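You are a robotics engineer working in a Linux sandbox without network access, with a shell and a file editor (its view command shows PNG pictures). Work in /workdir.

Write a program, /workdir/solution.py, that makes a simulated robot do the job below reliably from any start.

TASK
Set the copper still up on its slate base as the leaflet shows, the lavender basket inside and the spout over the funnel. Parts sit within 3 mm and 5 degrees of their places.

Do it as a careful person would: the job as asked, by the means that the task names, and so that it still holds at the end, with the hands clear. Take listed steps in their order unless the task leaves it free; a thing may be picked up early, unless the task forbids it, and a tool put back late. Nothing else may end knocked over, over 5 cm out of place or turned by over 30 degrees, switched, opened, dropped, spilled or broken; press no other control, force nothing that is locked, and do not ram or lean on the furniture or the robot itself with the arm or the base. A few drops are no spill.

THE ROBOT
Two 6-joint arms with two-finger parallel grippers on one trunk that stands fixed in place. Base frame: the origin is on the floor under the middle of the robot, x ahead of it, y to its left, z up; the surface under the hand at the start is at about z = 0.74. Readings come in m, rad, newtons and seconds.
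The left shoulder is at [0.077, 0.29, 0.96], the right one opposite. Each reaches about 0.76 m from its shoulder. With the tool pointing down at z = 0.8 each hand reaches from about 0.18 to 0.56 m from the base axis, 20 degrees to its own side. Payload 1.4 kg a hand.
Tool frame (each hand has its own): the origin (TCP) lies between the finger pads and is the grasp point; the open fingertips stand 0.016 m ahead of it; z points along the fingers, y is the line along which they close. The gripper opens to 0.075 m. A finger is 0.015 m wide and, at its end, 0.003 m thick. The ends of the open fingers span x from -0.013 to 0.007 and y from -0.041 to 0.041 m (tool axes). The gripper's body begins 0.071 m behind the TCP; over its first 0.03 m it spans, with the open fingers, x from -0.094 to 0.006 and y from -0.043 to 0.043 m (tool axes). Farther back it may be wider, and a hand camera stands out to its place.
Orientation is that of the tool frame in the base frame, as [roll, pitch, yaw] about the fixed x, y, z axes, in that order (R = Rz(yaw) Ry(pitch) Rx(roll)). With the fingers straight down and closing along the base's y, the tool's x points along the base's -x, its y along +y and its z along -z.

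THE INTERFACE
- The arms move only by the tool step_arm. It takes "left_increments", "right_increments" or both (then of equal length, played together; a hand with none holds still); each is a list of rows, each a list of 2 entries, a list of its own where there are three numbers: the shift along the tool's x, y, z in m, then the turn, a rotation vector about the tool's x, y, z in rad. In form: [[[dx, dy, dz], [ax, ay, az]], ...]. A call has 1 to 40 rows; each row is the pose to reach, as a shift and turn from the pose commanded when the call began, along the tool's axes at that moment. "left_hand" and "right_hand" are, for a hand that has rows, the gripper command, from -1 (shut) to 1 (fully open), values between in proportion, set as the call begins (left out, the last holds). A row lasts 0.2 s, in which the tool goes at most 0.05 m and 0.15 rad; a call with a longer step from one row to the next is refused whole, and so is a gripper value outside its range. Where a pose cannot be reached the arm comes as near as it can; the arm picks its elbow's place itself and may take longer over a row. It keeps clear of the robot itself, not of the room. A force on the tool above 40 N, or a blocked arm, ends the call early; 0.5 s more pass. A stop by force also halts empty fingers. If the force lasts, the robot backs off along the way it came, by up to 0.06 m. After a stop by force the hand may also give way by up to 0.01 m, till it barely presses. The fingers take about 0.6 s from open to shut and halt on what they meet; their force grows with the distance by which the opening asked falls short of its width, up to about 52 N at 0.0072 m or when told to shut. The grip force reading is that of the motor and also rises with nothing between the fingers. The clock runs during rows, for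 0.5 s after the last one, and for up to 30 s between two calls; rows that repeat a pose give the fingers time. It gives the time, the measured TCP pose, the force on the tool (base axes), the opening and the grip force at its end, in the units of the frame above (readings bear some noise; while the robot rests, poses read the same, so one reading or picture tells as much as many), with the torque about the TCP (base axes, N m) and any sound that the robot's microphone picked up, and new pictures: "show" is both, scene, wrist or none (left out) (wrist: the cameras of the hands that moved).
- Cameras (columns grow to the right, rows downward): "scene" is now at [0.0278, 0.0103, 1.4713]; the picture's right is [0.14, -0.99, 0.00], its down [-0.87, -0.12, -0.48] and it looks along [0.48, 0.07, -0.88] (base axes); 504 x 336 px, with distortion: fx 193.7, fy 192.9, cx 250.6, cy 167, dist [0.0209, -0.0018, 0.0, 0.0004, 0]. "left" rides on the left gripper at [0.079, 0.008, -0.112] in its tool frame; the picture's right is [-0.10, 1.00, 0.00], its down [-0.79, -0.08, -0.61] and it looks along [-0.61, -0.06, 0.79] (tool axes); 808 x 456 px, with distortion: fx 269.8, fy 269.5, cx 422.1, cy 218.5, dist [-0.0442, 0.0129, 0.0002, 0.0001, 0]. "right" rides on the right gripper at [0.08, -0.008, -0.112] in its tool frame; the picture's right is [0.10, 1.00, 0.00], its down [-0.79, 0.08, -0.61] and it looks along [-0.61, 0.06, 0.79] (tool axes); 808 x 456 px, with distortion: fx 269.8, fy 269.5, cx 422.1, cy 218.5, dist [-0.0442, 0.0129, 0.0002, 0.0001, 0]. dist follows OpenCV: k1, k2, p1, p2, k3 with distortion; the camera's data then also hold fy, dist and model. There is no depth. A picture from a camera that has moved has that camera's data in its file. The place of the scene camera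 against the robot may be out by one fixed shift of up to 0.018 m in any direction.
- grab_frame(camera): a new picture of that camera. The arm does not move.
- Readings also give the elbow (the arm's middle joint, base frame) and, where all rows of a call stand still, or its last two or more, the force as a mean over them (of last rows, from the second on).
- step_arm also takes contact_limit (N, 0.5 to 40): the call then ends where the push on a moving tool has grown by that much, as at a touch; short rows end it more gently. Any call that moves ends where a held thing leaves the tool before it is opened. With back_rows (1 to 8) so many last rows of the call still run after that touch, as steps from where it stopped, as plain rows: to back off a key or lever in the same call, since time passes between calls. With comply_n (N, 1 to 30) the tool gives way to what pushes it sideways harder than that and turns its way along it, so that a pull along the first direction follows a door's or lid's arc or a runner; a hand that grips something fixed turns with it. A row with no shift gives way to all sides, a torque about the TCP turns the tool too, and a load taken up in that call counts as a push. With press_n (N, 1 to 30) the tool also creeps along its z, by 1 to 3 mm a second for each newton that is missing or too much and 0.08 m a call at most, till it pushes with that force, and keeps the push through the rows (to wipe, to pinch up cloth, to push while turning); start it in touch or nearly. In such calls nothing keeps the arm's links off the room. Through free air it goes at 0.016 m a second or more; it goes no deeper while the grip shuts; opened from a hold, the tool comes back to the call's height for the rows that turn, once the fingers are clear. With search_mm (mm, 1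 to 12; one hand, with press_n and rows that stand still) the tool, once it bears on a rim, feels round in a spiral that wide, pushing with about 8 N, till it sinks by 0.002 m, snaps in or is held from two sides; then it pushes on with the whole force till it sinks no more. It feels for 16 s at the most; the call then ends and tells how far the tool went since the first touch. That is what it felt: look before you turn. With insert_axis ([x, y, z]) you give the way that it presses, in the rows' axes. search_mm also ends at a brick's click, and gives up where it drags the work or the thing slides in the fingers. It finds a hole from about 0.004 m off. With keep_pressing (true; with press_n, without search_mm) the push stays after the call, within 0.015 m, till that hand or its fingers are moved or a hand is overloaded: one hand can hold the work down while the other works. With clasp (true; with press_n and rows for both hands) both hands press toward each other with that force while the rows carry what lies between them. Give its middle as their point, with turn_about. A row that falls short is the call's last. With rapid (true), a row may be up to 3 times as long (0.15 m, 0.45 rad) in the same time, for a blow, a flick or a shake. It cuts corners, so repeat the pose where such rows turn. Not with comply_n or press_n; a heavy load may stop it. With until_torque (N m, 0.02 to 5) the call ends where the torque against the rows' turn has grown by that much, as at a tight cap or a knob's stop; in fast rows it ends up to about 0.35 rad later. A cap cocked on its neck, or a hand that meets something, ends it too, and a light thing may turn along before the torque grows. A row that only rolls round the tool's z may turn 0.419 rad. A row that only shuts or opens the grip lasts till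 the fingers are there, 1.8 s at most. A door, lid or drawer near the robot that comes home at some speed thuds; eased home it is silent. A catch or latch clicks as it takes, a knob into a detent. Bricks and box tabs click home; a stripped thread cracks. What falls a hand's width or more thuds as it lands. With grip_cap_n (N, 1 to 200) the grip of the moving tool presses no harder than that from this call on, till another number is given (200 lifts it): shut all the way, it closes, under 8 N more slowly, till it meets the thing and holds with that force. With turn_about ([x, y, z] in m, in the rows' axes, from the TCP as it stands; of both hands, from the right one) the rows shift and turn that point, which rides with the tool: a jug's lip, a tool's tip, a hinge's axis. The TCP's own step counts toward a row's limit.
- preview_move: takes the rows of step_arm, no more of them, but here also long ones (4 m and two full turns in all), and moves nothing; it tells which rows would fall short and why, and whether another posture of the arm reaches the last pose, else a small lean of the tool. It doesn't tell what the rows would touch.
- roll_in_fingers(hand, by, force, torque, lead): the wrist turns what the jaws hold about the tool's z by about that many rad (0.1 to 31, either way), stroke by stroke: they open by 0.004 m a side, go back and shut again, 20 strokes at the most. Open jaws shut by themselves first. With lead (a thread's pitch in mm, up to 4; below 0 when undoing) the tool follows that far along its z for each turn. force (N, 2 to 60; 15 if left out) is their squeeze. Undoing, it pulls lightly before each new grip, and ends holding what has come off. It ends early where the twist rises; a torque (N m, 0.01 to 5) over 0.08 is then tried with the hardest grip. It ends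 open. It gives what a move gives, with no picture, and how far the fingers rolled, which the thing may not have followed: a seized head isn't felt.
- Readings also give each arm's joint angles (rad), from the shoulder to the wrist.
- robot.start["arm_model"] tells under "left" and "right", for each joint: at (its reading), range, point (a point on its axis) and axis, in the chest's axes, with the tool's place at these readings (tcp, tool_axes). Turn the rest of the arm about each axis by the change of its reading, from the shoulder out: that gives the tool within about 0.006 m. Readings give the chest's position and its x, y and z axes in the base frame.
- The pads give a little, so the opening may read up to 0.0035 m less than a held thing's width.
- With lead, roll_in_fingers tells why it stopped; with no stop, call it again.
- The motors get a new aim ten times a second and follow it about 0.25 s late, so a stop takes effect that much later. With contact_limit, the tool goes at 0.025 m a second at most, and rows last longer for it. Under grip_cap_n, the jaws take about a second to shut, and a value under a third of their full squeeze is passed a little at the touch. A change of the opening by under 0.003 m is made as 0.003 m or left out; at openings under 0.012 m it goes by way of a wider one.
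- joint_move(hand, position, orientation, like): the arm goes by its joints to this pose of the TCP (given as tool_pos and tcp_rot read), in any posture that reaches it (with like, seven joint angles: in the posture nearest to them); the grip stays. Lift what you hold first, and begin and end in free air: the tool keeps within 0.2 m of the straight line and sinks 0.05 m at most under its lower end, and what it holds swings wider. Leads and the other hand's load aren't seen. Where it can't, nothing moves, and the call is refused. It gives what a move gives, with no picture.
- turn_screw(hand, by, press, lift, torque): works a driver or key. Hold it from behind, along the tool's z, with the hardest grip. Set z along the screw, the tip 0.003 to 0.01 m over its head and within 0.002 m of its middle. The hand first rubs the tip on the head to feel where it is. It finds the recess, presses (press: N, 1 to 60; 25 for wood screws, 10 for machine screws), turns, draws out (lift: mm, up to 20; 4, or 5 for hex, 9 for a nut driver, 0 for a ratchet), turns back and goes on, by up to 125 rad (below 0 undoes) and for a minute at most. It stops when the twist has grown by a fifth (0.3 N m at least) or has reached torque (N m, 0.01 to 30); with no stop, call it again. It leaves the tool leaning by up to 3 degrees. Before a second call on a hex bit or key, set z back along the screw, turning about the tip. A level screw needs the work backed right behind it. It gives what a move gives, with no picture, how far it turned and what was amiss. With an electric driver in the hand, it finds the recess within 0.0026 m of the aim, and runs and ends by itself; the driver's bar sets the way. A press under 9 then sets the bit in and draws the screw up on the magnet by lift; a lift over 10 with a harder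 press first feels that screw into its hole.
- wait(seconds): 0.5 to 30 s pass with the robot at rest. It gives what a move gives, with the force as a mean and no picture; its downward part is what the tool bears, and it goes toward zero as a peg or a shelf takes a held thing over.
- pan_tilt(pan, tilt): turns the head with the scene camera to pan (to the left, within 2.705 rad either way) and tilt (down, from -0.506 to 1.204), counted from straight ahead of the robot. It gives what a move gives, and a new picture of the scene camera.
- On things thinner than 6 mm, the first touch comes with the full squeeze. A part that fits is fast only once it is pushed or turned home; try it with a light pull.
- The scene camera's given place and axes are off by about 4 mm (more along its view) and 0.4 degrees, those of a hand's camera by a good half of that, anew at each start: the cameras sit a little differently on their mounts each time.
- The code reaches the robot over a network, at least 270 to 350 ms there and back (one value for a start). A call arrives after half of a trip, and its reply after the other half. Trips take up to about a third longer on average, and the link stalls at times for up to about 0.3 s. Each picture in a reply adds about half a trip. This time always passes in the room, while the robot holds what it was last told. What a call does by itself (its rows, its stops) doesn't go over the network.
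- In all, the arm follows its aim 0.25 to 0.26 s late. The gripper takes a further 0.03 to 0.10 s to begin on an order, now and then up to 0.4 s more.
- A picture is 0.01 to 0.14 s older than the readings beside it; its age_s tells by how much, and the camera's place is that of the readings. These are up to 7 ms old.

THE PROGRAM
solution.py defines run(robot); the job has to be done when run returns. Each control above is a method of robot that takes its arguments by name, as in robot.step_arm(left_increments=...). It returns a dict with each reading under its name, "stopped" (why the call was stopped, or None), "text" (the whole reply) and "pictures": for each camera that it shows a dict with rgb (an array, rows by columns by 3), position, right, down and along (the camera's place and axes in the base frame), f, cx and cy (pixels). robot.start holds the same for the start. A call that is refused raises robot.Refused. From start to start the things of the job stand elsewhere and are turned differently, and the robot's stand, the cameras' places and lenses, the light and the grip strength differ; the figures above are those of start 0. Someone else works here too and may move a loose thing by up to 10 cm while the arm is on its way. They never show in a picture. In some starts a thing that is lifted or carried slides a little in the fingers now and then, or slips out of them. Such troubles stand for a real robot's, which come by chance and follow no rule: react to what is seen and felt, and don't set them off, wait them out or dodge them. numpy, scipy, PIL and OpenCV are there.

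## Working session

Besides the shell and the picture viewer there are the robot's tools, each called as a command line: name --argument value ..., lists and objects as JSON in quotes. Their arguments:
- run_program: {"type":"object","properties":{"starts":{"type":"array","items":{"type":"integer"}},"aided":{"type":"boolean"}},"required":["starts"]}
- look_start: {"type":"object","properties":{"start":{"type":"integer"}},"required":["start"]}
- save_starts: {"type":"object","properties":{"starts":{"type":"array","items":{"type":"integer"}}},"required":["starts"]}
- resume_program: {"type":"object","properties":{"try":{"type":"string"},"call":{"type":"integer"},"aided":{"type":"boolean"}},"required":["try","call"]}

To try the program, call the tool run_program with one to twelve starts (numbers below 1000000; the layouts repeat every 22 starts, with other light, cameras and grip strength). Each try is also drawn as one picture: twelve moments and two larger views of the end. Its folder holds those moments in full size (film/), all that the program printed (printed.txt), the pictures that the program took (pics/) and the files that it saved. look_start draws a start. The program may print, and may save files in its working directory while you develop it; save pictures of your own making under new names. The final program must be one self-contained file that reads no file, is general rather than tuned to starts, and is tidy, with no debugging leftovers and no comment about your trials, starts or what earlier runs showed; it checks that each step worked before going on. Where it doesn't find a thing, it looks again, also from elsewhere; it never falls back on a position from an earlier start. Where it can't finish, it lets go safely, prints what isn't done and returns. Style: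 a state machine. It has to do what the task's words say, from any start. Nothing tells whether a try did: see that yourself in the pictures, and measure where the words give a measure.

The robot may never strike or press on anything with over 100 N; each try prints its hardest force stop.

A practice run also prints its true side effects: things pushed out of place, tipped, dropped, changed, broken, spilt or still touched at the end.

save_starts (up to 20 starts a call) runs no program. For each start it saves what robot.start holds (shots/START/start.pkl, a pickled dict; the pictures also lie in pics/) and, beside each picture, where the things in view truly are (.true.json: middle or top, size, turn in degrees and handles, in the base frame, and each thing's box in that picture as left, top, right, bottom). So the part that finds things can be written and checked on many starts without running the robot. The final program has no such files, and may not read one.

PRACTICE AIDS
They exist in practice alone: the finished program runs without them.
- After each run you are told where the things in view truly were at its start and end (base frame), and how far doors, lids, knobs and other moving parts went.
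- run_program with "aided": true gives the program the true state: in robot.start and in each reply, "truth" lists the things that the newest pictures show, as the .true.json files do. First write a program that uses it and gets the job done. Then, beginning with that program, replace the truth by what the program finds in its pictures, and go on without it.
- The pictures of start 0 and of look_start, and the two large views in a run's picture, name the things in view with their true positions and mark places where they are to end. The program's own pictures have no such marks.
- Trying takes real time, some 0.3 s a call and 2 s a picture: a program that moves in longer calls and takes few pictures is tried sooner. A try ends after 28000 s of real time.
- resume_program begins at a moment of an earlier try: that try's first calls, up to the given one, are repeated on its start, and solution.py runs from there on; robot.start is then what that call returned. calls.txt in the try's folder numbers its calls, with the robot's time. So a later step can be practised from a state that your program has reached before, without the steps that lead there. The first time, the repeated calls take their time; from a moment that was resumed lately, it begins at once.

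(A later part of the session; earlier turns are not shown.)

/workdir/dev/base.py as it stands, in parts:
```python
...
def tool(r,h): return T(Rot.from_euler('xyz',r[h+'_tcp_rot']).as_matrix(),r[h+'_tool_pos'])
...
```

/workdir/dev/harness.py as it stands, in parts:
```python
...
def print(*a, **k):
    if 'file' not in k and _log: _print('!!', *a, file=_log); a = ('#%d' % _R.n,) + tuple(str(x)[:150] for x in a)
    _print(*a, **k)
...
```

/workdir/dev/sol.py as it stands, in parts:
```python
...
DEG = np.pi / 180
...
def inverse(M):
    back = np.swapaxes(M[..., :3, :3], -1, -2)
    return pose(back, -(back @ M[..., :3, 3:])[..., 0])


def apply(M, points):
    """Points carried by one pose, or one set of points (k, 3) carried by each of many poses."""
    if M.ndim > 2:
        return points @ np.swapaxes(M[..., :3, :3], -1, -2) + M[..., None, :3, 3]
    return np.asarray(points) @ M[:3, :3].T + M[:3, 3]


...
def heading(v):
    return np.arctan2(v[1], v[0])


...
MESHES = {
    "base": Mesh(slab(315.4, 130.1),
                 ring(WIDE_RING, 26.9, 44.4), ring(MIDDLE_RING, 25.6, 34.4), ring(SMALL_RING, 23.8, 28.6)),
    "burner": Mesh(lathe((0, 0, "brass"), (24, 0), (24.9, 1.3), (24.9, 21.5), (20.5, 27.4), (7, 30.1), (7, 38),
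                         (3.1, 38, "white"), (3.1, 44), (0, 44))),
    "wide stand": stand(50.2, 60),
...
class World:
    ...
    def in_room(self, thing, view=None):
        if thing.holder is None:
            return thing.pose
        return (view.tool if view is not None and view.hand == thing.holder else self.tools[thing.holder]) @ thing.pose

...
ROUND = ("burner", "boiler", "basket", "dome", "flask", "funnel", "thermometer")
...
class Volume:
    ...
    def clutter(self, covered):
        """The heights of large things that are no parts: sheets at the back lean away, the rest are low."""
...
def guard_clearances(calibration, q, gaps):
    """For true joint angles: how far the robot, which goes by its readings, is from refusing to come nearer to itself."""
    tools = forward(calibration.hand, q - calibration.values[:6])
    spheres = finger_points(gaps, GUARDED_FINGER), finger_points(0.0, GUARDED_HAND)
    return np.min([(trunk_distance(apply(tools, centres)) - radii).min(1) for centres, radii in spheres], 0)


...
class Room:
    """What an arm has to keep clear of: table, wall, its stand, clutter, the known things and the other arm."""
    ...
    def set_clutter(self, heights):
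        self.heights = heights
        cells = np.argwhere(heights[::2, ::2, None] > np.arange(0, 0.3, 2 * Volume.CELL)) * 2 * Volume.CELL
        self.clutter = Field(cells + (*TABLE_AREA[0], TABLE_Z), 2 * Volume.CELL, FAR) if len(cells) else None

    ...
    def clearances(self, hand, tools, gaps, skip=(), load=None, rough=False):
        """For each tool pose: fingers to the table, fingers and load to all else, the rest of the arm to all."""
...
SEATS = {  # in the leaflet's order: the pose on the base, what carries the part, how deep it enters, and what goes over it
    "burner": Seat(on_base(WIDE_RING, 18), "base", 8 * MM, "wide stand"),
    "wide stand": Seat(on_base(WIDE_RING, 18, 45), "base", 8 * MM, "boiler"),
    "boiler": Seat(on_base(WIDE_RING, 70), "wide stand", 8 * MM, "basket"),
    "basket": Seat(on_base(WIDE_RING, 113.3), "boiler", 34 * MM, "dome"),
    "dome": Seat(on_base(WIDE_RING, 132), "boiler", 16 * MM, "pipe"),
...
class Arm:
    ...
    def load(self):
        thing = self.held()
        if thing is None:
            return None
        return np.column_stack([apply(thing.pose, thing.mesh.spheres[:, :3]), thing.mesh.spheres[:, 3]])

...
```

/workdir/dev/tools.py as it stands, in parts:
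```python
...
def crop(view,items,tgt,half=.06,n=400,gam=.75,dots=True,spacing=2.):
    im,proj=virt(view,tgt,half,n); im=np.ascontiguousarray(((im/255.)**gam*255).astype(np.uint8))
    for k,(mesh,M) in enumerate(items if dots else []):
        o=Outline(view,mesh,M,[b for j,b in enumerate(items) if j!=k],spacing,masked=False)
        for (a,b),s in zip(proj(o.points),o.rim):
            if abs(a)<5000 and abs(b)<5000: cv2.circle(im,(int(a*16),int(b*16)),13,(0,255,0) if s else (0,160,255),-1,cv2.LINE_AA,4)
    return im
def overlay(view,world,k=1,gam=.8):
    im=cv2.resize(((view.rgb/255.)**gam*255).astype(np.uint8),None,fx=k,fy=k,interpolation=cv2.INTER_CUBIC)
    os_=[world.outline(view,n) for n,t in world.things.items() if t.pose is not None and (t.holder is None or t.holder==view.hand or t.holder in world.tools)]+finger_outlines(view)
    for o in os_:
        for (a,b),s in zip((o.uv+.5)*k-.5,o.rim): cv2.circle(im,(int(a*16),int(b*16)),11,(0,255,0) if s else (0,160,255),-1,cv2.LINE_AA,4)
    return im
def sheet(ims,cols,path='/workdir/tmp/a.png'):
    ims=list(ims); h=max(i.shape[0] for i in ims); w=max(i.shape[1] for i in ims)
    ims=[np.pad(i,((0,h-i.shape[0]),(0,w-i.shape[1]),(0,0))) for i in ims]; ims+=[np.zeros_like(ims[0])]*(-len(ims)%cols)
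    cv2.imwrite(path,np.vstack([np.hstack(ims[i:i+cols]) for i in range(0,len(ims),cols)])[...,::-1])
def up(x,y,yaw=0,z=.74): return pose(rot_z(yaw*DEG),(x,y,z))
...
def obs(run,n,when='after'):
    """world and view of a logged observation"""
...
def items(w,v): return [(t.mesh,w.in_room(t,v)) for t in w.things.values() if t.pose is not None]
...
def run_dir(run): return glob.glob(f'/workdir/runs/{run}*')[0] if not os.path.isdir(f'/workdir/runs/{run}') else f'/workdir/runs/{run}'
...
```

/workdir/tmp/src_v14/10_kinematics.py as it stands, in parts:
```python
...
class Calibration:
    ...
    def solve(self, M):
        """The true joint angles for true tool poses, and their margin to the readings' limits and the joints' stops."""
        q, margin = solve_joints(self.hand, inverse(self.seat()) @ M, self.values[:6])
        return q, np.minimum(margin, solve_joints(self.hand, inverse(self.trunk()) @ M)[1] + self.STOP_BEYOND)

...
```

```bash
cd /workdir && cat dev/tools.py | sed -n 1,200p | cut -c1-260; cat dev/replay.py | cut -c1-260
```

```text
import sys; sys.path.insert(0,'/workdir/dev')
from sol import *
import pickle, json, time, glob, os
np.set_printoptions(precision=2,suppress=True,linewidth=190)
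def virt(view,tgt,half=0.06,n=400):
    z=np.array(tgt)-view.eye; d=np.linalg.norm(z); z/=d; x=unit(np.cross(z,Z)); y=np.cross(z,x)
    f=n/2/half*d; R=np.c_[x,y,z]
    u,w=np.meshgrid(np.arange(n)-n/2+.5,np.arange(n)-n/2+.5)
    uv=view.project(view.eye+np.stack([u/f,w/f,np.ones_like(u)],-1)@R.T)[0].astype(np.float32)
    im=cv2.remap(view.rgb,uv,None,cv2.INTER_CUBIC)
    def proj(P):
        Q=(P-view.eye)@R; return Q[:,:2]/Q[:,2:]*f+n/2-.5
    return im,proj
def crop(view,items,tgt,half=.06,n=400,gam=.75,dots=True,spacing=2.):
    im,proj=virt(view,tgt,half,n); im=np.ascontiguousarray(((im/255.)**gam*255).astype(np.uint8))
    for k,(mesh,M) in enumerate(items if dots else []):
        o=Outline(view,mesh,M,[b for j,b in enumerate(items) if j!=k],spacing,masked=False)
        for (a,b),s in zip(proj(o.points),o.rim):
            if abs(a)<5000 and abs(b)<5000: cv2.circle(im,(int(a*16),int(b*16)),13,(0,255,0) if s else (0,160,255),-1,cv2.LINE_AA,4)
    return im
def overlay(view,world,k=1,gam=.8):
    im=cv2.resize(((view.rgb/255.)**gam*255).astype(np.uint8),None,fx=k,fy=k,interpolation=cv2.INTER_CUBIC)
    os_=[world.outline(view,n) for n,t in world.things.items() if t.pose is not None and (t.holder is None or t.holder==view.hand or t.holder in world.tools)]+finger_outlines(view)
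    for o in os_:
        for (a,b),s in zip((o.uv+.5)*k-.5,o.rim): cv2.circle(im,(int(a*16),int(b*16)),11,(0,255,0) if s else (0,160,255),-1,cv2.LINE_AA,4)
    return im
def sheet(ims,cols,path='/workdir/tmp/a.png'):
    ims=list(ims); h=max(i.shape[0] for i in ims); w=max(i.shape[1] for i in ims)
    ims=[np.pad(i,((0,h-i.shape[0]),(0,w-i.shape[1]),(0,0))) for i in ims]; ims+=[np.zeros_like(ims[0])]*(-len(ims)%cols)
    cv2.imwrite(path,np.vstack([np.hstack(ims[i:i+cols]) for i in range(0,len(ims),cols)])[...,::-1])
def up(x,y,yaw=0,z=.74): return pose(rot_z(yaw*DEG),(x,y,z))
def cal(w,sd=False):
    for h,a in w.arms.items():
        v=a.values; s=np.sqrt(np.diag(w.covariance)[w.arm_slot[h]]); k=np.r_[[1/DEG]*10,[1000]*3,[1/DEG]*3,[1000]*3,[1/DEG]*3]
        print(h[0],*[(v*k)[a:b] for a,b in((0,6),(6,10),(10,13),(13,16),(16,19),(19,22))])
        if sd: print('   sd',s*k)
NAMES={'slate still base':'base','spirit burner':'burner','wide iron stand':'wide stand','copper boiler':'boiler','lavender basket':'basket','onion dome':'dome','small glass flask':'flask','enamel funnel':'funnel','tall iron stand':'tall stand','cooling pot':'
SETS={int(p.split('start')[1].split('/')[0]):p for p in glob.glob('/workdir/runs/00[78]_start*/survey.pkl')}
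def truth(n):
    T={}
    for f in glob.glob(f'/workdir/shots/{n if n<40 else n%22}/pics/*.true.json'):
        d=json.load(open(f))
        for t in (d if isinstance(d,list) else d.get('things',d.get('truth'))):
            if t['name'] in NAMES: T.setdefault(NAMES[t['name']],t)
    return T
def true_pose(name,t):
    c=np.array(t['centre']); yaw=t['yaw']
    if 'stand' in name: yaw+=45
    if name=='pot': c=c-0.017*rot_z(yaw*DEG)[:,0]
    return up(c[0],c[1],yaw)
def survey(n,w):
    S=pickle.load(open(SETS[n],'rb'))
    return [View(w.arms[s['h']],s['r']['pictures'][s['h']],solve_joints(s['h'],tool_pose(s['r'],s['h']))[0],s['r'][s['h']+'_finger_gap']) for s in S]
def fitted(n,path='/workdir/tmp/fits.pkl'):
    w=World(); V=survey(n,w); snap,play=pickle.load(open(path,'rb'))[n]; w.restore(snap)
    for v,p in zip(V,play): v.play[:]=p; v.update()
    return w,V
def bestviews(V,p,k=3):
    p=np.array(p,float); ok=[v for v in V if v.sees(p+np.array([[0,0,0],[.03,0,0],[-.03,0,0],[0,.03,0],[0,-.03,0]]))[1].all()]
    return sorted(ok,key=lambda v:np.linalg.norm(v.eye-p))[:k]

def found(n):
    w=World(); V=survey(n,w); snap,plays=pickle.load(open(f'/workdir/tmp/found{n}.pkl','rb')); w.restore(snap,V,plays); return w,V
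def alltruth(n):
    T=truth(n)
    if n in SETS:
        for s in pickle.load(open(SETS[n],'rb')):
            for t in s['r'].get('truth',[]):
                if t['name'] in NAMES: T.setdefault(NAMES[t['name']],t)
    return T

def camera_pose(picture):
    u, _, v = np.linalg.svd(np.column_stack([picture["right"], picture["down"], picture["along"]]))
    return pose(u @ v, picture["position"])
def obs(run,n,when='after'):
    """world and view of a logged observation"""
    run=run_dir(run)
    o=pickle.load(open(f'{run}/obs{n:04d}.pkl','rb')); w=World(); w.restore(o[when]); w.tools=dict(o['tools']); h=o['hand']
    pic=dict(o['pic'],rgb=cv2.imdecode(o['pic']['rgb'],1))
    v=View(w.arms[h],pic,o['q'] if 'q' in o else solve_joints(h,camera_pose(pic)@inverse(MOUNT[h]))[0],o['gap'])
    if when=='after': v.play[:]=o['play']; v.update()
    w.tools[h]=v.tool; v.o=o
    return w,v
def items(w,v): return [(t.mesh,w.in_room(t,v)) for t in w.things.values() if t.pose is not None]
def rel_truth(T,B=None):
    """true poses (about mesh.centre) in the base's frame: name -> (centre, yaw, tilt)"""
    b=B or T['base']; M=up(*b['centre'][:2],b['yaw'])
    return {k:(apply(inverse(M),np.array(t['centre']))*1e3,(t['yaw']-b['yaw']+180)%360-180,t['tilt']) for k,t in T.items()}
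def history(run,names,lo=0,hi=9999,flip=None):
    run=run_dir(run); B=None
    for f in sorted(glob.glob(run+'/obs*.pkl')):
        n=int(f[-8:-4]); o=pickle.load(open(f,'rb')); B=o['truth'].get('base',B)
        if not lo<=n<=hi or B is None: continue
        T=rel_truth(o['truth'],B); w=World(); w.restore(o['after']); P=o['after'][2]; h=o['hand']
        w.tools=dict(o['tools']); t=P[o['name']] if o['name'] in P else (None,None)
        w.arms[h].payload=((6,MASS[o['name']],apply(t[0],MESHES[o['name']].mass_centre)),) if t[1]==h else ()
        w.tools[h]=w.arms[h].frames(o['q'],o['play'])[-1]; s=''
        for k in names or [o['name']]:
            if k in T and P[k][0] is not None:
                M=inverse(P['base'][0])@w.in_room(w.things[k]); c=apply(M,MESHES[k].centre)*1e3
                yaw=heading(M[:3,0])/DEG-(45 if 'stand' in k else 0); per=90 if 'stand' in k else 360
                s+=' | %s%s true %s yaw %.0f tilt %d err %s'%(k[:5],'*' if P[k][1] else '',T[k][0].round(1),T[k][1],T[k][2],(c-T[k][0]).round(1))+('' if k in ROUND else ' %.1f'%((yaw-T[k][1]+per/2)%per-per/2))
        if s: print(n,h[0],s)
def run_dir(run): return glob.glob(f'/workdir/runs/{run}*')[0] if not os.path.isdir(f'/workdir/runs/{run}') else f'/workdir/runs/{run}'
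def run_views(run,w,count=16):
    """the survey views of a run, from its pics folder"""
    V=[]
    for f in sorted(glob.glob(run_dir(run)+'/pics/*.png')):
        h=f[:-4].split('_')[-1]
        if h in HANDS and not os.path.basename(f).startswith('000'):
            pic=json.load(open(f[:-4]+'.json')); pic['rgb']=cv2.imread(f)[...,::-1].copy()
            V.append(View(w.arms[h],pic,solve_joints(h,camera_pose(pic)@inverse(MOUNT[h]))[0],0.0749))
            if len(V)==count: break
    return V

def scatter(x,y,c=None,title='',size=(400,400),lim=None):
    import cv2, numpy as np
    im=np.full((size[1],size[0],3),255,np.uint8); x,y=np.asarray(x,float),np.asarray(y,float)
    (x0,x1),(y0,y1)=lim or ((x.min(),x.max()),(y.min(),y.max()))
    U=lambda a:(35+(a-x0)/(x1-x0+1e-12)*(size[0]-45)); V=lambda a:(size[1]-20-(a-y0)/(y1-y0+1e-12)*(size[1]-35))
    for lo,hi,k in ((x0,x1,0),(y0,y1,1)):
        st=10**np.floor(np.log10((hi-lo)/3)); st*=[1,2,5,10][np.searchsorted([8,16,40],(hi-lo)/st)]
        for t in np.arange(np.ceil(lo/st),hi/st+1e-9)*st:
            if k==0: cv2.line(im,(int(U(t)),0),(int(U(t)),size[1]-20),(225,)*3); cv2.putText(im,'%g'%round(t,6),(int(U(t))-12,size[1]-6),0,.35,(0,0,0))
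            else: cv2.line(im,(35,int(V(t))),(size[0],int(V(t))),(225,)*3); cv2.putText(im,'%g'%round(t,6),(0,int(V(t))+3),0,.35,(0,0,0))
    c=np.zeros(len(x)) if c is None else np.asarray(c,float)
    col=cv2.applyColorMap(((c-c.min())/(np.ptp(c)+1e-12)*255).astype(np.uint8)[:,None],cv2.COLORMAP_JET)[:,0]
    for a,b,k in zip(U(x),V(y),col): cv2.circle(im,(int(a),int(b)),2,k.tolist(),-1)
    cv2.putText(im,title,(40,12),0,.45,(0,0,0)); return im
"""replay.py RUN... : runs the logged pictures through observe again; errors of seated parts and false alarms"""
from surveytest import *
import sol
exec(os.environ.get('PATCH',''))
def replay(run):
    j=offline_job(); w=j.world; last=None; E=[]; notes=[]; B=None
    for f in sorted(glob.glob(run_dir(run)+'/obs*.pkl')):
        n=int(f[-8:-4]); o=pickle.load(open(f,'rb')); h=o['hand']
        if last is None: w.restore(o['before'])
        else:
            for k,(M,holder) in o['before'][2].items():
                M0,h0=last['after'][2][k]; t=w.things[k]
                if holder!=h0 or (M is None)!=(M0 is None) or (M is not None and np.abs(M-M0).max()>3e-3*(1 if n-last['n']<4 else 1)):
                    t.pose,t.holder=M,holder; w.covariance[t.slot,:]=w.covariance[:,t.slot]=0; w.covariance[t.slot,t.slot]=o['before'][1][t.slot,t.slot]
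                    if h0 and not holder and hasattr(w,'jolt'): w.jolt([s for s in SEATS if SEATS[s].cover==k],.6*MM)
        last=dict(o,n=n); w.tools=dict(o['tools']); j.agenda=[(o['name'],0)] if o['name'] in SEATS else []; j.missing={}
        t=[t for t in w.things.values() if t.holder==h]; w.arms[h].payload=((6,MASS[t[0].name],apply(t[0].pose,t[0].mesh.mass_centre)),) if t else ()
        pic=dict(o['pic'],rgb=cv2.imdecode(o['pic']['rgb'],1))
        class A:
            calibration=w.arms[h]
            view=staticmethod(lambda: View(w.arms[h],pic,o['q'],o['gap'])); held=staticmethod(lambda: t[0] if t else None)
        v=j.observe(A,False); T=o['truth']; B=T.get('base',B)
        if j.missing: notes.append('#%d %s'%(n,list(j.missing)))
        if B is None or w.things['base'].pose is None: continue
        Bm=w.things['base'].pose; Bt=up(*B['centre'][:2],heading(Bm[:3,0])/DEG)
        for k in SEATS:
            if k in T and w.things[k].pose is not None and w.things[k].holder is None:
                tr=apply(inverse(Bt),np.array(T[k]['centre'])); e=apply(inverse(Bm),w.things[k].centre())-tr
                if np.linalg.norm(tr-apply(SEATS[k].pose,MESHES[k].centre))<.012:
                    yaw=0 if k in ROUND else (heading(w.things[k].pose[:3,0])/DEG-T[k]['yaw']-45*('stand' in k)+45)%90-45
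                    E.append((list(SEATS).index(k),n,*e[:2]*1e3,yaw))
    E=np.array(E); r=np.hypot(E[:,2],E[:,3]); bad=collections.Counter(list(SEATS)[int(k)][:4] for k in E[(r>2)|(abs(E[:,4])>2.5),0])
    print(run,'rms %.2f p99 %.1f'%(np.sqrt((r**2).mean()/2),np.percentile(r,99)),dict(bad),*notes,flush=True); return E
if __name__=='__main__':
    for r in sys.argv[1:]: replay(r)
```

```bash
cd /workdir && cat > tmp/v1.py <<'EOF'
from tools import *
ims=[]
for n in map(int,sys.argv[2:]):
    w,v=obs(sys.argv[1],n); ims.append(overlay(v,w)); print(n,v.hand,'age',v.o['pic'].get('age_s'),'play',v.play/DEG)
sheet(ims,2)
EOF
./py tmp/v1.py 023_start48 21 22 177 178 185 191
```

```text
21 left age 0.034 play [ 0.12  0.11  0.08  0.   -0.05  0.02]
22 left age 0.035 play [ 0.1   0.06  0.09  0.05 -0.08  0.01]
177 right age 0.035 play [ 0.07 -0.02  0.01  0.06 -0.01 -0.09]
178 right age 0.05 play [-0.03 -0.07  0.01  0.18  0.05 -0.09]
185 right age 0.019 play [-0.23 -0.03  0.06  0.16  0.07  0.06]
191 right age 0.021 play [-0.03 -0.04 -0.02 -0.03  0.05  0.02]
```

View /workdir/tmp/a.png

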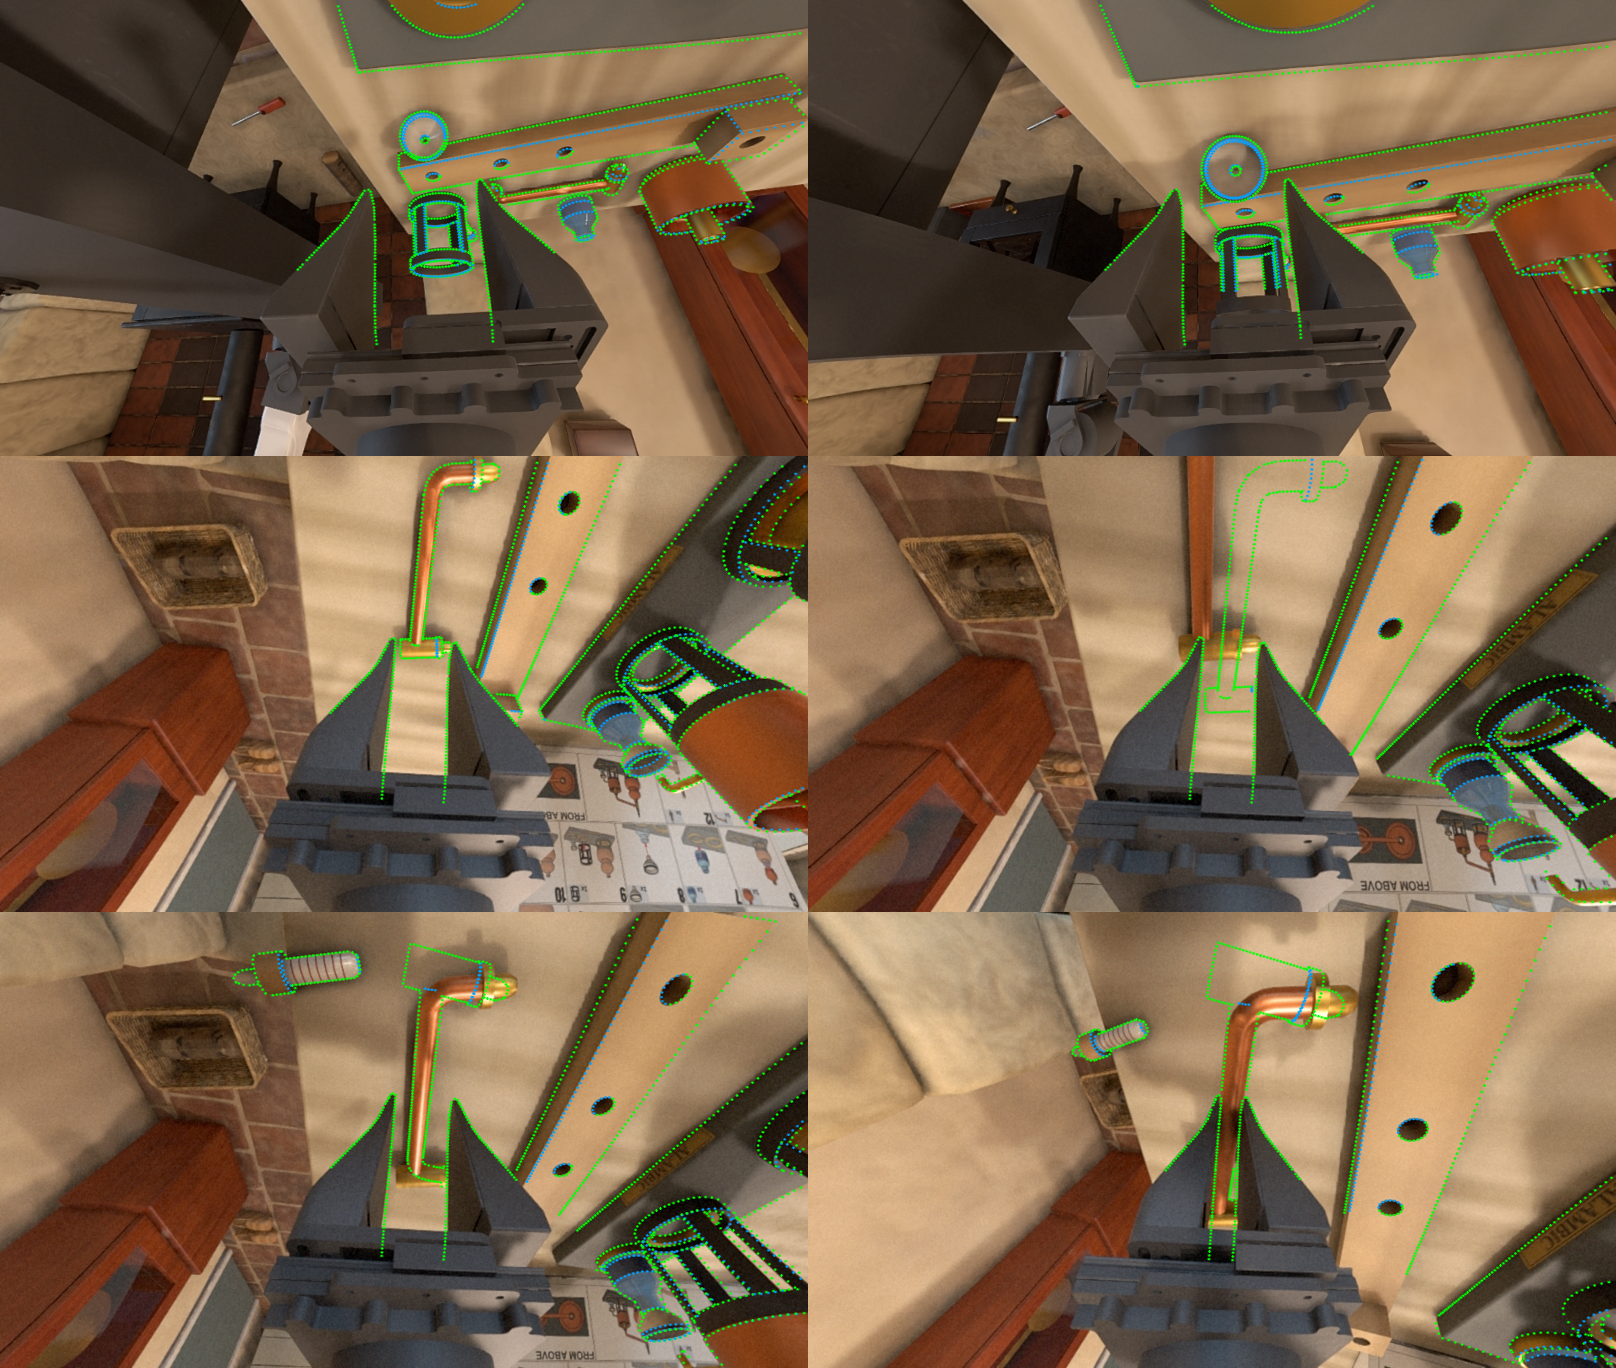

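```bash
cd /workdir && cat > tmp/h3.py <<'EOF'
from tools import *
def hist(run,names):
    run=run_dir(run); B=None; last={}
    for f in sorted(glob.glob(run+'/obs*.pkl')):
        n=int(f[-8:-4]); o=pickle.load(open(f,'rb')); B=o['truth'].get('base',B); P=o['after'][2]
        if B is None: continue
        Bm=P['base'][0]; Bt=up(*B['centre'][:2],heading(Bm[:3,0])/DEG); s=''
        for k in names:
            if k in o['truth'] and P[k][0] is not None and P[k][1] is None:
                c=MESHES[k].centre; I=apply(SEATS[k].pose,c); t=(apply(inverse(Bt),np.array(o['truth'][k]['centre']))-I)[:2]*1e3; e=(apply(inverse(Bm)@P[k][0],c)-I)[:2]*1e3
                y='' if k in ROUND else ' y%.0f/%.1f'%((o['truth'][k]['yaw']-heading(Bm[:3,0])/DEG+45)%90-45,(heading((inverse(Bm)@P[k][0])[:3,0])/DEG+45*('stand' not in k))%90-45)
                if abs(t).max()<9 and (k not in last or np.abs(np.r_[t,e]-last[k]).max()>.6): s+=' %s T%.1f,%.1f E%.1f,%.1f%s'%(k[:4],*t,*e,y); last[k]=np.r_[t,e]
        if s: print('  #%d(%s)'%(n,o['name'][:4]),s)
if __name__=='__main__':
    for a in sys.argv[1:]:
        r,*names=a.split(','); print(r); hist(r,[k for k in SEATS if k[:3] in names])
EOF
./py tmp/h3.py 023_start52,tal,pot 023_start46,wid,boi 023_start48,wid,boi,bas 023_start62,pot 023_start50,boi,dom,the 023_start45,the,dom; ./lg 023_start62 152 176 | cut -c1-170
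```

```text
023_start52
  #129(tall)  tall T1.5,1.0 E0.4,1.3 y0/-0.1
  #135(pot)  tall T1.5,1.0 E1.0,1.5 y0/-0.3
  #143(pot)  pot T0.3,1.1 E0.1,0.8 y0/0.9
  #144(pot)  pot T0.3,1.0 E-0.1,1.7 y0/3.6
  #145(pot)  pot T0.3,1.0 E0.0,0.2 y0/-1.2
  #146(pot)  pot T0.3,1.1 E0.0,1.1 y0/2.0
  #183(pipe)  pot T1.3,3.1 E1.0,2.1 y-1/0.5
  #187(ther)  pot T1.3,3.1 E0.9,2.8 y-1/-0.1
  #203(the )  pot T1.3,3.1 E1.0,2.0 y-1/-0.7
  #208(the )  tall T1.5,1.1 E0.4,1.7 y0/-0.1 pot T1.3,3.1 E0.6,2.9 y-1/0.6
023_start46
  #47(wide)  wide T1.2,1.2 E1.2,0.3 y-0/-0.2
  #48(boil)  wide T1.2,1.3 E1.2,0.9 y-0/-0.3
  #60(boil)  boil T1.2,2.2 E0.9,0.6
  #61(bask)  boil T1.2,2.3 E1.4,1.3
  #103(flas)  boil T1.2,2.3 E0.7,1.5
  #145(pot)  wide T1.2,1.2 E1.3,0.2 y-0/0.0
  #152(pot)  wide T1.2,1.3 E1.5,0.9 y-0/-0.0
  #159(pot)  boil T1.2,2.3 E1.4,1.8
023_start48
  #61(wide)  wide T0.6,-0.7 E0.3,-0.2 y1/0.2
  #76(boil)  wide T0.7,-1.7 E0.5,-0.9 y1/0.5 boil T-0.3,-1.8 E-0.9,-0.8
  #90(bask)  bask T-0.1,-3.0 E-0.4,-1.2
  #111(flas)  boil T-0.3,-2.0 E-0.9,-1.4
  #128(flas)  wide T0.7,-2.0 E-0.3,-0.5 y1/0.5 boil T-0.3,-2.1 E-0.5,-2.6 bask T-0.1,-3.1 E-0.2,-2.2
  #133(funn)  boil T-0.3,-2.0 E-0.6,-1.8
  #134(funn)  bask T-0.1,-3.0 E-0.5,-1.5
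  #169(pot)  wide T0.7,-1.9 E0.1,-1.2 y1/0.5
  #221(pipe)  wide T0.7,-1.7 E0.0,-0.5 y1/0.5
023_start62

 #152 r rows 7 [ 0 6 -4 2 -5 1] F [0 0 0] gap 41.2 miss [-0.9 -1.6 -0.6] 0.4deg
 OBS #152 pot 0.92/170 d0.1|therm 0.59/22 d0.1 [] 1.4s
GRASP pot #152 t=513 
 #153 r rows 5 [ 2 4 3 -5 -3 2] F [-1 1 0] gap 41.2 miss [-0.3 -1.1 -0.2] 0.3deg
 #154 r rows 2 [ 3 1 3 -4 -1 5] F [-1 0 0] gap 41.2 miss [ 0.2 -0. -0.2] 0.1deg
 #155 r rows 1 [ 2 1 0 1 -3 3] F [2 1 1] gap 22.7
LIFT pot #155 t=520 
 #156 r rows 6 [ 3 -14 -20 3 12 4] F [ 0 0 -3] gap 22.7 miss [-0.8 -0.8 0.4] 0.1deg
CARRY pot #156 t=522 
 TEXT stopped in row 4 (right hand): the held thing left the tool; the commanded pose is now the measured one
 #157 r rows 22 [0 0 0 0 0 0] F [ 1 0 -1] gap 0.0
!! pot: the right arm was halted: stopped in row 4 (right hand): the held thing left the tool; the commanded pose is now the measured one
RECOVER pot #157 t=524 
 #158 r rows 1 [0 0 0 0 0 0] F [ 0 -1 1] gap 0.0
 #159 r rows 1 [ 0 0 0 -1 0 -2] F [-1 0 0] gap 40.7
PLAN pot #159 t=528 
 #160 r rows 17 [-4 14 8 16 0 2] F [1 0 2] gap 40.5 miss [travel] 7.1
 FAR #160 7.1
 #161 r rows 1 [-4 14 8 16 0 2] F [1 0 1] gap 40.5
 OBS #161 base 0.16/58 d0.1|wide 0.65/163 d1.1|flask 0.11/18 d0.3|funne 0.56/16 d0.5|tall 0.36/152 d0.1|pipe 0.48/168 d2.2|block 0.30/235 d0.0 ['pot', 'base', 'block', 't
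 #162 r rows 10 [ 0 8 -7 3 6 2] F [-12 -1 -2] gap 40.7 miss [travel] 1.9
 OBS #162 tall 0.83/101 d1.1|block 0.72/76 d1.1 ['pot', 'base', 'block', 'tall stand'] 0.4s
 #163 r rows 9 [ 2 -7 6 -6 4 2] F [ 2 1 -1] gap 40.7 miss [travel] 0.5
 OBS #163 ['pot', 'base', 'block', 'tall stand'] 0.6s
 #164 r rows 18 [-2 1 2 -1 -3 0] F [2 2 0] gap 40.7 miss [travel] 1.8
 OBS #164 ['pot', 'base', 'block', 'tall stand'] 1.5s
 #165 r rows 26 [ 3 5 4 -7 5 2] F [-1 -1 0] gap 40.7 miss [travel] 0.6
 OBS #165 ['pot', 'base', 'block', 'tall stand'] 0.5s
 #166 r rows 13 [ 0 4 -5 2 2 -3] F [0 0 1] gap 40.7 miss [travel] 0.9
 OBS #166 wide 0.89/126 d1.1 ['pot', 'base', 'block', 'tall stand'] 2.9s
 #167 r rows 22 [-3 4 2 2 -5 -8] F [0 0 0] gap 40.7 miss [travel] 0.5
 OBS #167 burne 0.33/27 d0.4 ['base', 'block', 'tall stand'] 0.5s
 #168 r rows 25 [ 1 -1 9 -4 4 2] F [ 0 -2 0] gap 40.7 miss [travel] 2.6
 OBS #168 ['base', 'block', 'tall stand'] 1.9s
 #169 r rows 17 [-2 5 8 -8 -5 0] F [0 1 1] gap 40.7 miss [travel] 0.8
 OBS #169 pot 0.86/189 d0.1 ['block', 'tall stand'] 1.0s
 #170 r rows 18 [ 5 6 -2 0 2 2] F [-1 0 1] gap 40.7 miss [travel] 1.5
 OBS #170 pot 0.87/60 d0.2|pipe 0.57/168 d0.3|therm 0.53/40 d0.3 ['block', 'tall stand'] 0.8s
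 #171 r rows 13 [ 5 15 11 -5 -36 14] F [0 0 2] gap 40.7 miss [travel] 8.7
 FAR #171 8.7
 #172 r rows 1 [ 5 15 11 -4 -36 14] F [1 0 4] gap 40.7
 OBS #172 base 0.18/310 d0.1|boile 0.35/55 d0.2|dome 0.09/47 d0.4|flask 0.33/40 d0.1|funne 0.59/51 d0.2 ['tall stand'] 1.4s
 #173 r rows 14 [ 0 0 -6 5 -6 -7] F [-1 -1 0] gap 40.7 miss [travel] 1.1
 OBS #173 ['tall stand'] 2.3s
APPROACH pot #173 t=656 left seat cost 9.9 lean 48/70
 #174 r rows 17 [-9 -1 -5 4 -3 -6] F [-1 1 -1] gap 40.7 miss [travel] 1.2
 #175 l rows 37 [-4 -2 -4 13 2 -8] F [0 0 1] gap 40.9 miss [travel] 3.2
 OBS #175 wide 0.37/19 d0.1|pot 0.78/230 d0.1 [] 0.7s
 #176 l rows 4 [-1 -3 -4 11 8 -9] F [-1 3 2] gap 40.9 miss [ 1.6 0.9 -2.1] 0.4deg
 OBS #176 pot 0.77/235 d0.0 [] 0.7s
GRASP pot #176 t=679 
Traceback (most recent call last):
  File "/workdir/tmp/h3.py", line 16, in <module>
    r,*names=a.split(','); print(r); hist(r,[k for k in SEATS if k[:3] in names])
                                     ~~~~^^^^^^^^^^^^^^^^^^^^^^^^^^^^^^^^^^^^^^^^
  File "/workdir/tmp/h3.py", line 7, in hist
    Bm=P['base'][0]; Bt=up(*B['centre'][:2],heading(Bm[:3,0])/DEG); s=''
                                                    ~~^^^^^^
TypeError: 'NoneType' object is not subscriptable
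```

```bash
cd /workdir && ./py tmp/v1.py 023_start62 161 172; cat > tmp/c1.py <<'EOF'
from surveytest import *
run=sys.argv[1]
for n in map(int,sys.argv[2:]):
    w,v=obs(run,n,'before'); r=Room(w); r.set_clutter(np.load(run_dir(run)+'/clutter.npy')); h=v.hand
    q=w.arms[h].solve(v.tool[None])[0]
    print(n,v.tool[:3,3],'z',v.tool[:3,2],'x',v.tool[:3,0],'clear',r.clearances(h,v.tool[None],v.gap)*1e3,'guard',guard_clearances(w.arms[h],q,np.array([v.gap]))*1e3,'q',v.q,'margin',w.arms[h].solve(v.tool[None])[1],'unknown',[k for k in w.things if w.things[k].pose is None])
    print({k:t['centre'] for k,t in v.o['truth'].items() if k in('pot','block','tall stand')})
EOF
./py tmp/c1.py 023_start62 161 172; cat src/10_kinematics.py
```

```text
161 right age 0.017 play [-0.04 -0.    0.04  0.06  0.02 -0.1 ]
172 right age 0.039 play [ 0.01 -0.05  0.02 -0.03  0.1  -0.14]
161 [ 0.43 -0.32  0.82] z [ 0.6   0.58 -0.54] x [-0.31 -0.46 -0.83] clear [[68.84 60.   25.94]] guard [155.06] q [-0.3   0.36  2.36 -0.17 -0.81 -0.88] margin [0.69] unknown ['pot']
{'tall stand': [0.423, 0.005, 0.803], 'pot': [0.371, -0.294, 0.797], 'block': [0.368, -0.222, 0.762]}
172 [0.38 0.03 0.84] z [ 0.55 -0.31 -0.78] x [-0.78 -0.52 -0.34] clear [[78.74 59.9  56.51]] guard [85.53] q [0.98 0.96 1.04 1.12 0.69 0.5 ] margin [0.42] unknown ['tall stand']
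{'tall stand': [0.422, 0.005, 0.803], 'pot': [0.371, -0.295, 0.798], 'block': [0.368, -0.222, 0.762]}
# ---------------------------------------------------------------- the arms

SHOULDER = {"left": np.array([0.06, 0.3, 0.96]), "right": np.array([0.06, -0.3, 0.96])}
UPPER_ARM, FOREARM, WRIST = 0.264, np.array([-0.06, 0, 0.245]), 0.074
HAND = np.array([0.044, 0, 0.1663])
JOINT_AXIS = (2, 1, 1, 1, 0, 2)
JOINT_LOW = np.array([-2.58, -1.536, 0.035, -1.536, -1.536, -2.059])
JOINT_HIGH = np.array([2.58, 2.059, 3.054, 1.536, 1.536, 2.059])
LINK_MASS = ((1, 1.2, (0, 0, 0.13)), (2, 0.9, (-0.05, 0, 0.12)), (3, 0.45, (0, 0, 0.06)),
             (4, 0.35, (0, 0, 0)), (5, 0.7, (0.005, 0, 0.07)))
MOUNT = {"left": pose(turn(np.array([-28.44, -31.36, 91.77]) * DEG), (0.0796, 0.0078, -0.1119)),
         "right": pose(turn(np.array([-30.56, -27.73, 81.10]) * DEG), (0.0796, -0.0078, -0.1123))}


def link_frames(hand, q):
    """For joint angles (..., 6): the frame after each joint, then the tool's."""
    frames = [np.eye(4)]
    for k, origin in enumerate((SHOULDER[hand], (0.02, 0, 0), (0, 0, UPPER_ARM), FOREARM, (0, 0, WRIST), (0, 0, 0))):
        frames.append(frames[-1] @ pose(rot(JOINT_AXIS[k], q[..., k]), origin))
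    return frames[1:] + [frames[-1] @ shift(*HAND)]


def forward(hand, q):
    return link_frames(hand, q)[-1]


def solve_joints(hand, M, offsets=0.0):
    """Joint angles for tool poses (..., 4, 4) and how far they stay from every limit (rad)."""
    R = M[..., :3, :3]
    wrist = M[..., :3, 3] - R @ HAND - SHOULDER[hand]
    yaw = np.arctan2(wrist[..., 1], wrist[..., 0])
    c, s = np.cos(yaw)[..., None], np.sin(yaw)[..., None]
    ahead, aside = c * R[..., 0, :] + s * R[..., 1, :], c * R[..., 1, :] - s * R[..., 0, :]
    pitch = np.arctan2(ahead[..., 2], R[..., 2, 2]) % (2 * np.pi)
    x = np.hypot(wrist[..., 0], wrist[..., 1]) - 0.02 - WRIST * np.sin(pitch)
    z = wrist[..., 2] - WRIST * np.cos(pitch)
    length = np.linalg.norm(FOREARM)
    cos_elbow = (x * x + z * z - UPPER_ARM ** 2 - length ** 2) / (2 * UPPER_ARM * length)
    elbow = np.arccos(np.clip(cos_elbow, -1, 1))
    q1 = np.arctan2(x, z) - np.arctan2(length * np.sin(elbow), UPPER_ARM + length * np.cos(elbow))
    q2 = elbow - np.arctan2(FOREARM[0], FOREARM[2])
    q = np.stack([yaw, q1, q2, pitch - q1 - q2, np.arcsin(np.clip(-aside[..., 2], -1, 1)),
                  np.arctan2(aside[..., 0], aside[..., 1])], -1)
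    margin = np.minimum(q - offsets - JOINT_LOW, JOINT_HIGH - q + offsets).min(-1)
    return q, np.minimum(margin, np.where(cos_elbow < 1, elbow - 0.25, 0.75 - cos_elbow))


def joint_twists(frames):
    """Columns: the motion (shift at the origin, turn) that each joint gives to the hand."""
    axes = np.array([F[:3, k] for F, k in zip(frames, JOINT_AXIS)])
    points = np.array([F[:3, 3] for F in frames[:6]])
    return np.hstack([np.cross(points, axes), axes]).T


def weight_torques(frames, masses):
    """The joint torques of weights, given as rows of link, mass and place on that link."""
    twists, torque = joint_twists(frames), np.zeros(6)
    for link, mass, centre in masses:
        weight = -9.81 * mass * Z
        torque[:link + 1] += (np.r_[weight, np.cross(apply(frames[link], centre), weight)] @ twists)[:link + 1]
    return torque


class Calibration:
    """How an arm truly stands against its readings.

    The values are joint offsets (6), sag per torque (4), the camera's seat (6) and the trunk's (6).
    The play is what the latest picture showed beyond these.
    """

    USUAL = np.r_[np.array([0, 0.5, -0.58, 0.3, 0, 0, 0.04, 0.03, 0.5, 1.36]) * DEG,
                  [0] * 8, -1.8 * MM, 0, -0.8 * DEG, 0]
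    SPREAD = np.r_[np.array([0.5, 0.35, 0.4, 2.8, 1.7, 3.3, 0.02, 0.02, 0.1, 0.12]) * DEG,
                   np.array([1.6, 1.6, 4.2]) * MM, [0.22 * DEG] * 3, [1.4 * MM] * 3, [0.07 * DEG] * 3]
    TRUNK_SPREAD = np.array([0, 0, 1.3 * MM, 0.2 * DEG, 0.27 * DEG, 0])
    PLAY = np.array([0.08, 0.05, 0.06, 0.1, 0.1, 0.12]) * DEG
    CHEST = np.array([0, 0, 0.96])
    ZEROED_AT = np.array([0, 0.25, 1.6, np.pi - 1.85, 0, 0])
    STOP_BEYOND = 0.03

    def __init__(self, hand):
        self.hand = hand
        self.values = self.USUAL.copy()
        self.play = np.zeros(6)
        self.payload = ()

    def torques(self, frames):
        return weight_torques(frames, LINK_MASS + self.payload)

    def error(self, q):
        return self.values[:6] + np.r_[0, self.values[6:10], 0] * self.torques(link_frames(self.hand, q))

    def trunk(self):
        return pose(turn(self.values[19:22]), self.CHEST + self.values[16:19]) @ shift(*-self.CHEST)

    def seat(self):
        """Where the arm of the readings stands: on the trunk, and shifted so that its offsets cancel in one posture."""
        read, true = forward(self.hand, self.ZEROED_AT + np.outer((0, 1), self.values[:6]))[:, :3, 3]
        return self.trunk() @ shift(*read - true)

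    def seat_twists(self):
        """Columns: how each joint offset shifts the seat."""
        frames = link_frames(self.hand, self.ZEROED_AT)
        twists = joint_twists(frames)
        return np.vstack([np.cross(frames[-1][:3, 3], twists[3:].T).T - twists[:3], np.zeros((3, 6))])

    def mount(self):
        return MOUNT[self.hand] @ pose(turn(self.values[13:16]), self.values[10:13])

    def frames(self, q, play):
        """The true link frames at the joint readings q."""
        return self.seat() @ np.array(link_frames(self.hand, q + self.error(q) + play))

    def solve(self, M):
        """The true joint angles for true tool poses, and their margin to the readings' limits and the joints' stops."""
        q, margin = solve_joints(self.hand, inverse(self.seat()) @ M, self.values[:6])
        return q, np.minimum(margin, solve_joints(self.hand, inverse(self.trunk()) @ M)[1] + self.STOP_BEYOND)

    def joints_for(self, M):
        """The joint readings at which the tool truly has the pose M."""
        q = self.solve(M)[0] - self.play
        return q - self.error(q - self.error(q))
```

View /workdir/tmp/a.png

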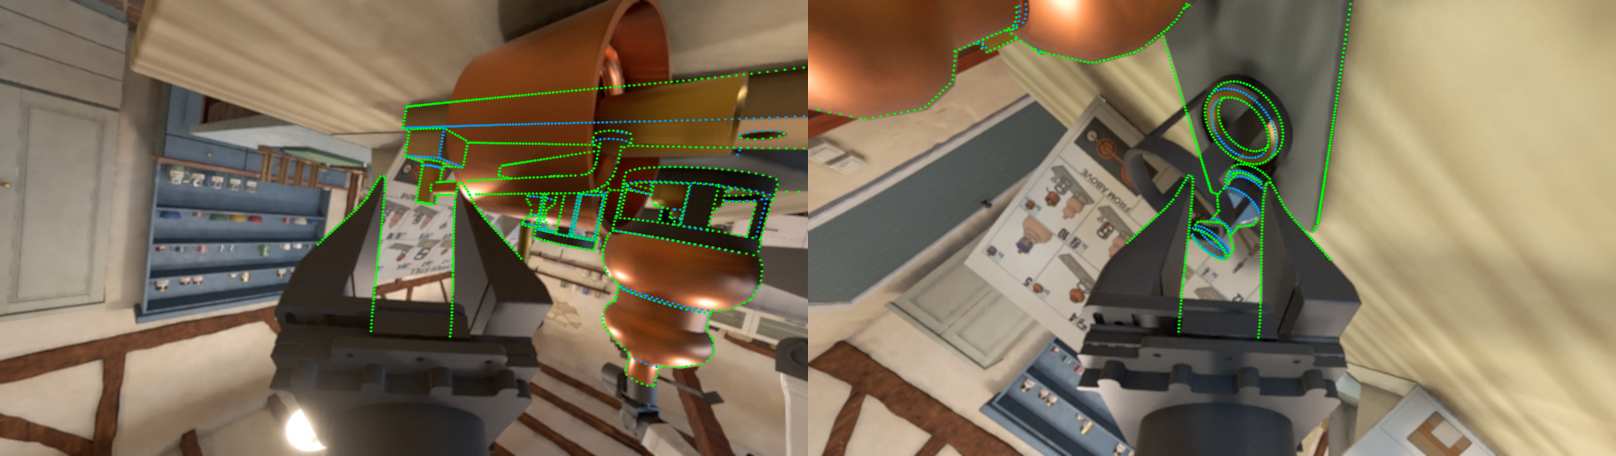

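```bash
cd /workdir && sed -i "s/if B is None: continue/if B is None or P['base'][0] is None: continue/" tmp/h3.py && ./py tmp/h3.py 023_start62,pot 023_start50,boi,dom,the 023_start45,the,dom; cat > tmp/v2.py <<'EOF'
from tools import *
ims=[]
for a in sys.argv[1:]:
    r,*ns=a.split(',')
    for n in ns:
        w,v=obs('023_start'+r,int(n)); M=w.in_room(w.things['pot'],v); ims.append(crop(v,items(w,v),apply(M,(.055,0,.02)),.04,300,spacing=2.5))
        cv2.putText(ims[-1],'%s #%s'%(r,n),(3,14),0,.5,(255,255,0))
sheet(ims,4)
EOF
ls runs/023_start62/obs* | tail -16 | tr '\n' ' ' | sed 's/runs.023_start62.obs0//g'; ./py tmp/v2.py 52,143,144,145,146
```

```text
023_start62
  #190(pot)  pot T-0.0,1.6 E0.6,2.1 y4/1.6
  #213(pipe)  pot T-0.0,1.5 E0.4,1.3 y4/1.4
  #220(pipe)  pot T-0.6,0.7 E-0.3,0.5 y5/1.4
  #229(ther)  pot T-0.6,0.8 E0.2,1.2 y5/1.4
  #244(the )  pot T-0.6,0.9 E-0.9,1.1 y5/1.5
023_start50
  #66(boil)  boil T2.5,-1.0 E0.1,-1.5
  #74(bask)  boil T2.5,-1.1 E0.8,-1.4
  #95(dome)  dome T2.5,-1.0 E0.6,-1.9
  #129(tall)  dome T2.5,-1.1 E1.7,-2.0
  #136(tall)  boil T2.5,-1.1 E1.6,-1.3 dome T2.5,-1.1 E3.1,-2.0
  #137(pot)  dome T2.5,-1.2 E2.2,-2.2
  #154(dome)  dome T2.5,-1.2 E1.1,-1.7
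  #207(pipe)  dome T1.5,-1.0 E0.8,-1.1
  #223(ther)  ther T0.5,-0.9 E-0.5,-1.6
  #225(the )  ther T0.5,-0.9 E0.5,-1.7
  #236(the )  ther T0.5,-0.9 E-0.2,-1.9
  #239(the )  ther T0.5,-0.9 E-0.1,-2.7
  #261(ther)  ther T1.5,0.1 E-0.5,-1.4
  #262(the )  dome T1.5,-1.0 E0.1,-0.9 ther T1.5,0.0 E-0.3,-2.2
023_start45
  #116(dome)  dome T0.8,1.3 E0.5,1.2
  #175(pipe)  dome T0.8,1.3 E-0.2,1.7
  #187(pipe)  dome T0.8,1.4 E0.5,1.8
  #201(ther)  ther T0.4,0.6 E-1.0,2.5
  #206(ther)  ther T0.4,0.5 E-0.2,1.7
  #219(ther)  ther T-0.1,-0.4 E-0.7,0.2
  #220(the )  dome T0.8,1.5 E-0.6,2.5
194.pkl 198.pkl 204.pkl 206.pkl 207.pkl 213.pkl 220.pkl 222.pkl 223.pkl 229.pkl 230.pkl 231.pkl 237.pkl 243.pkl 244.pkl 246.pkl 
```

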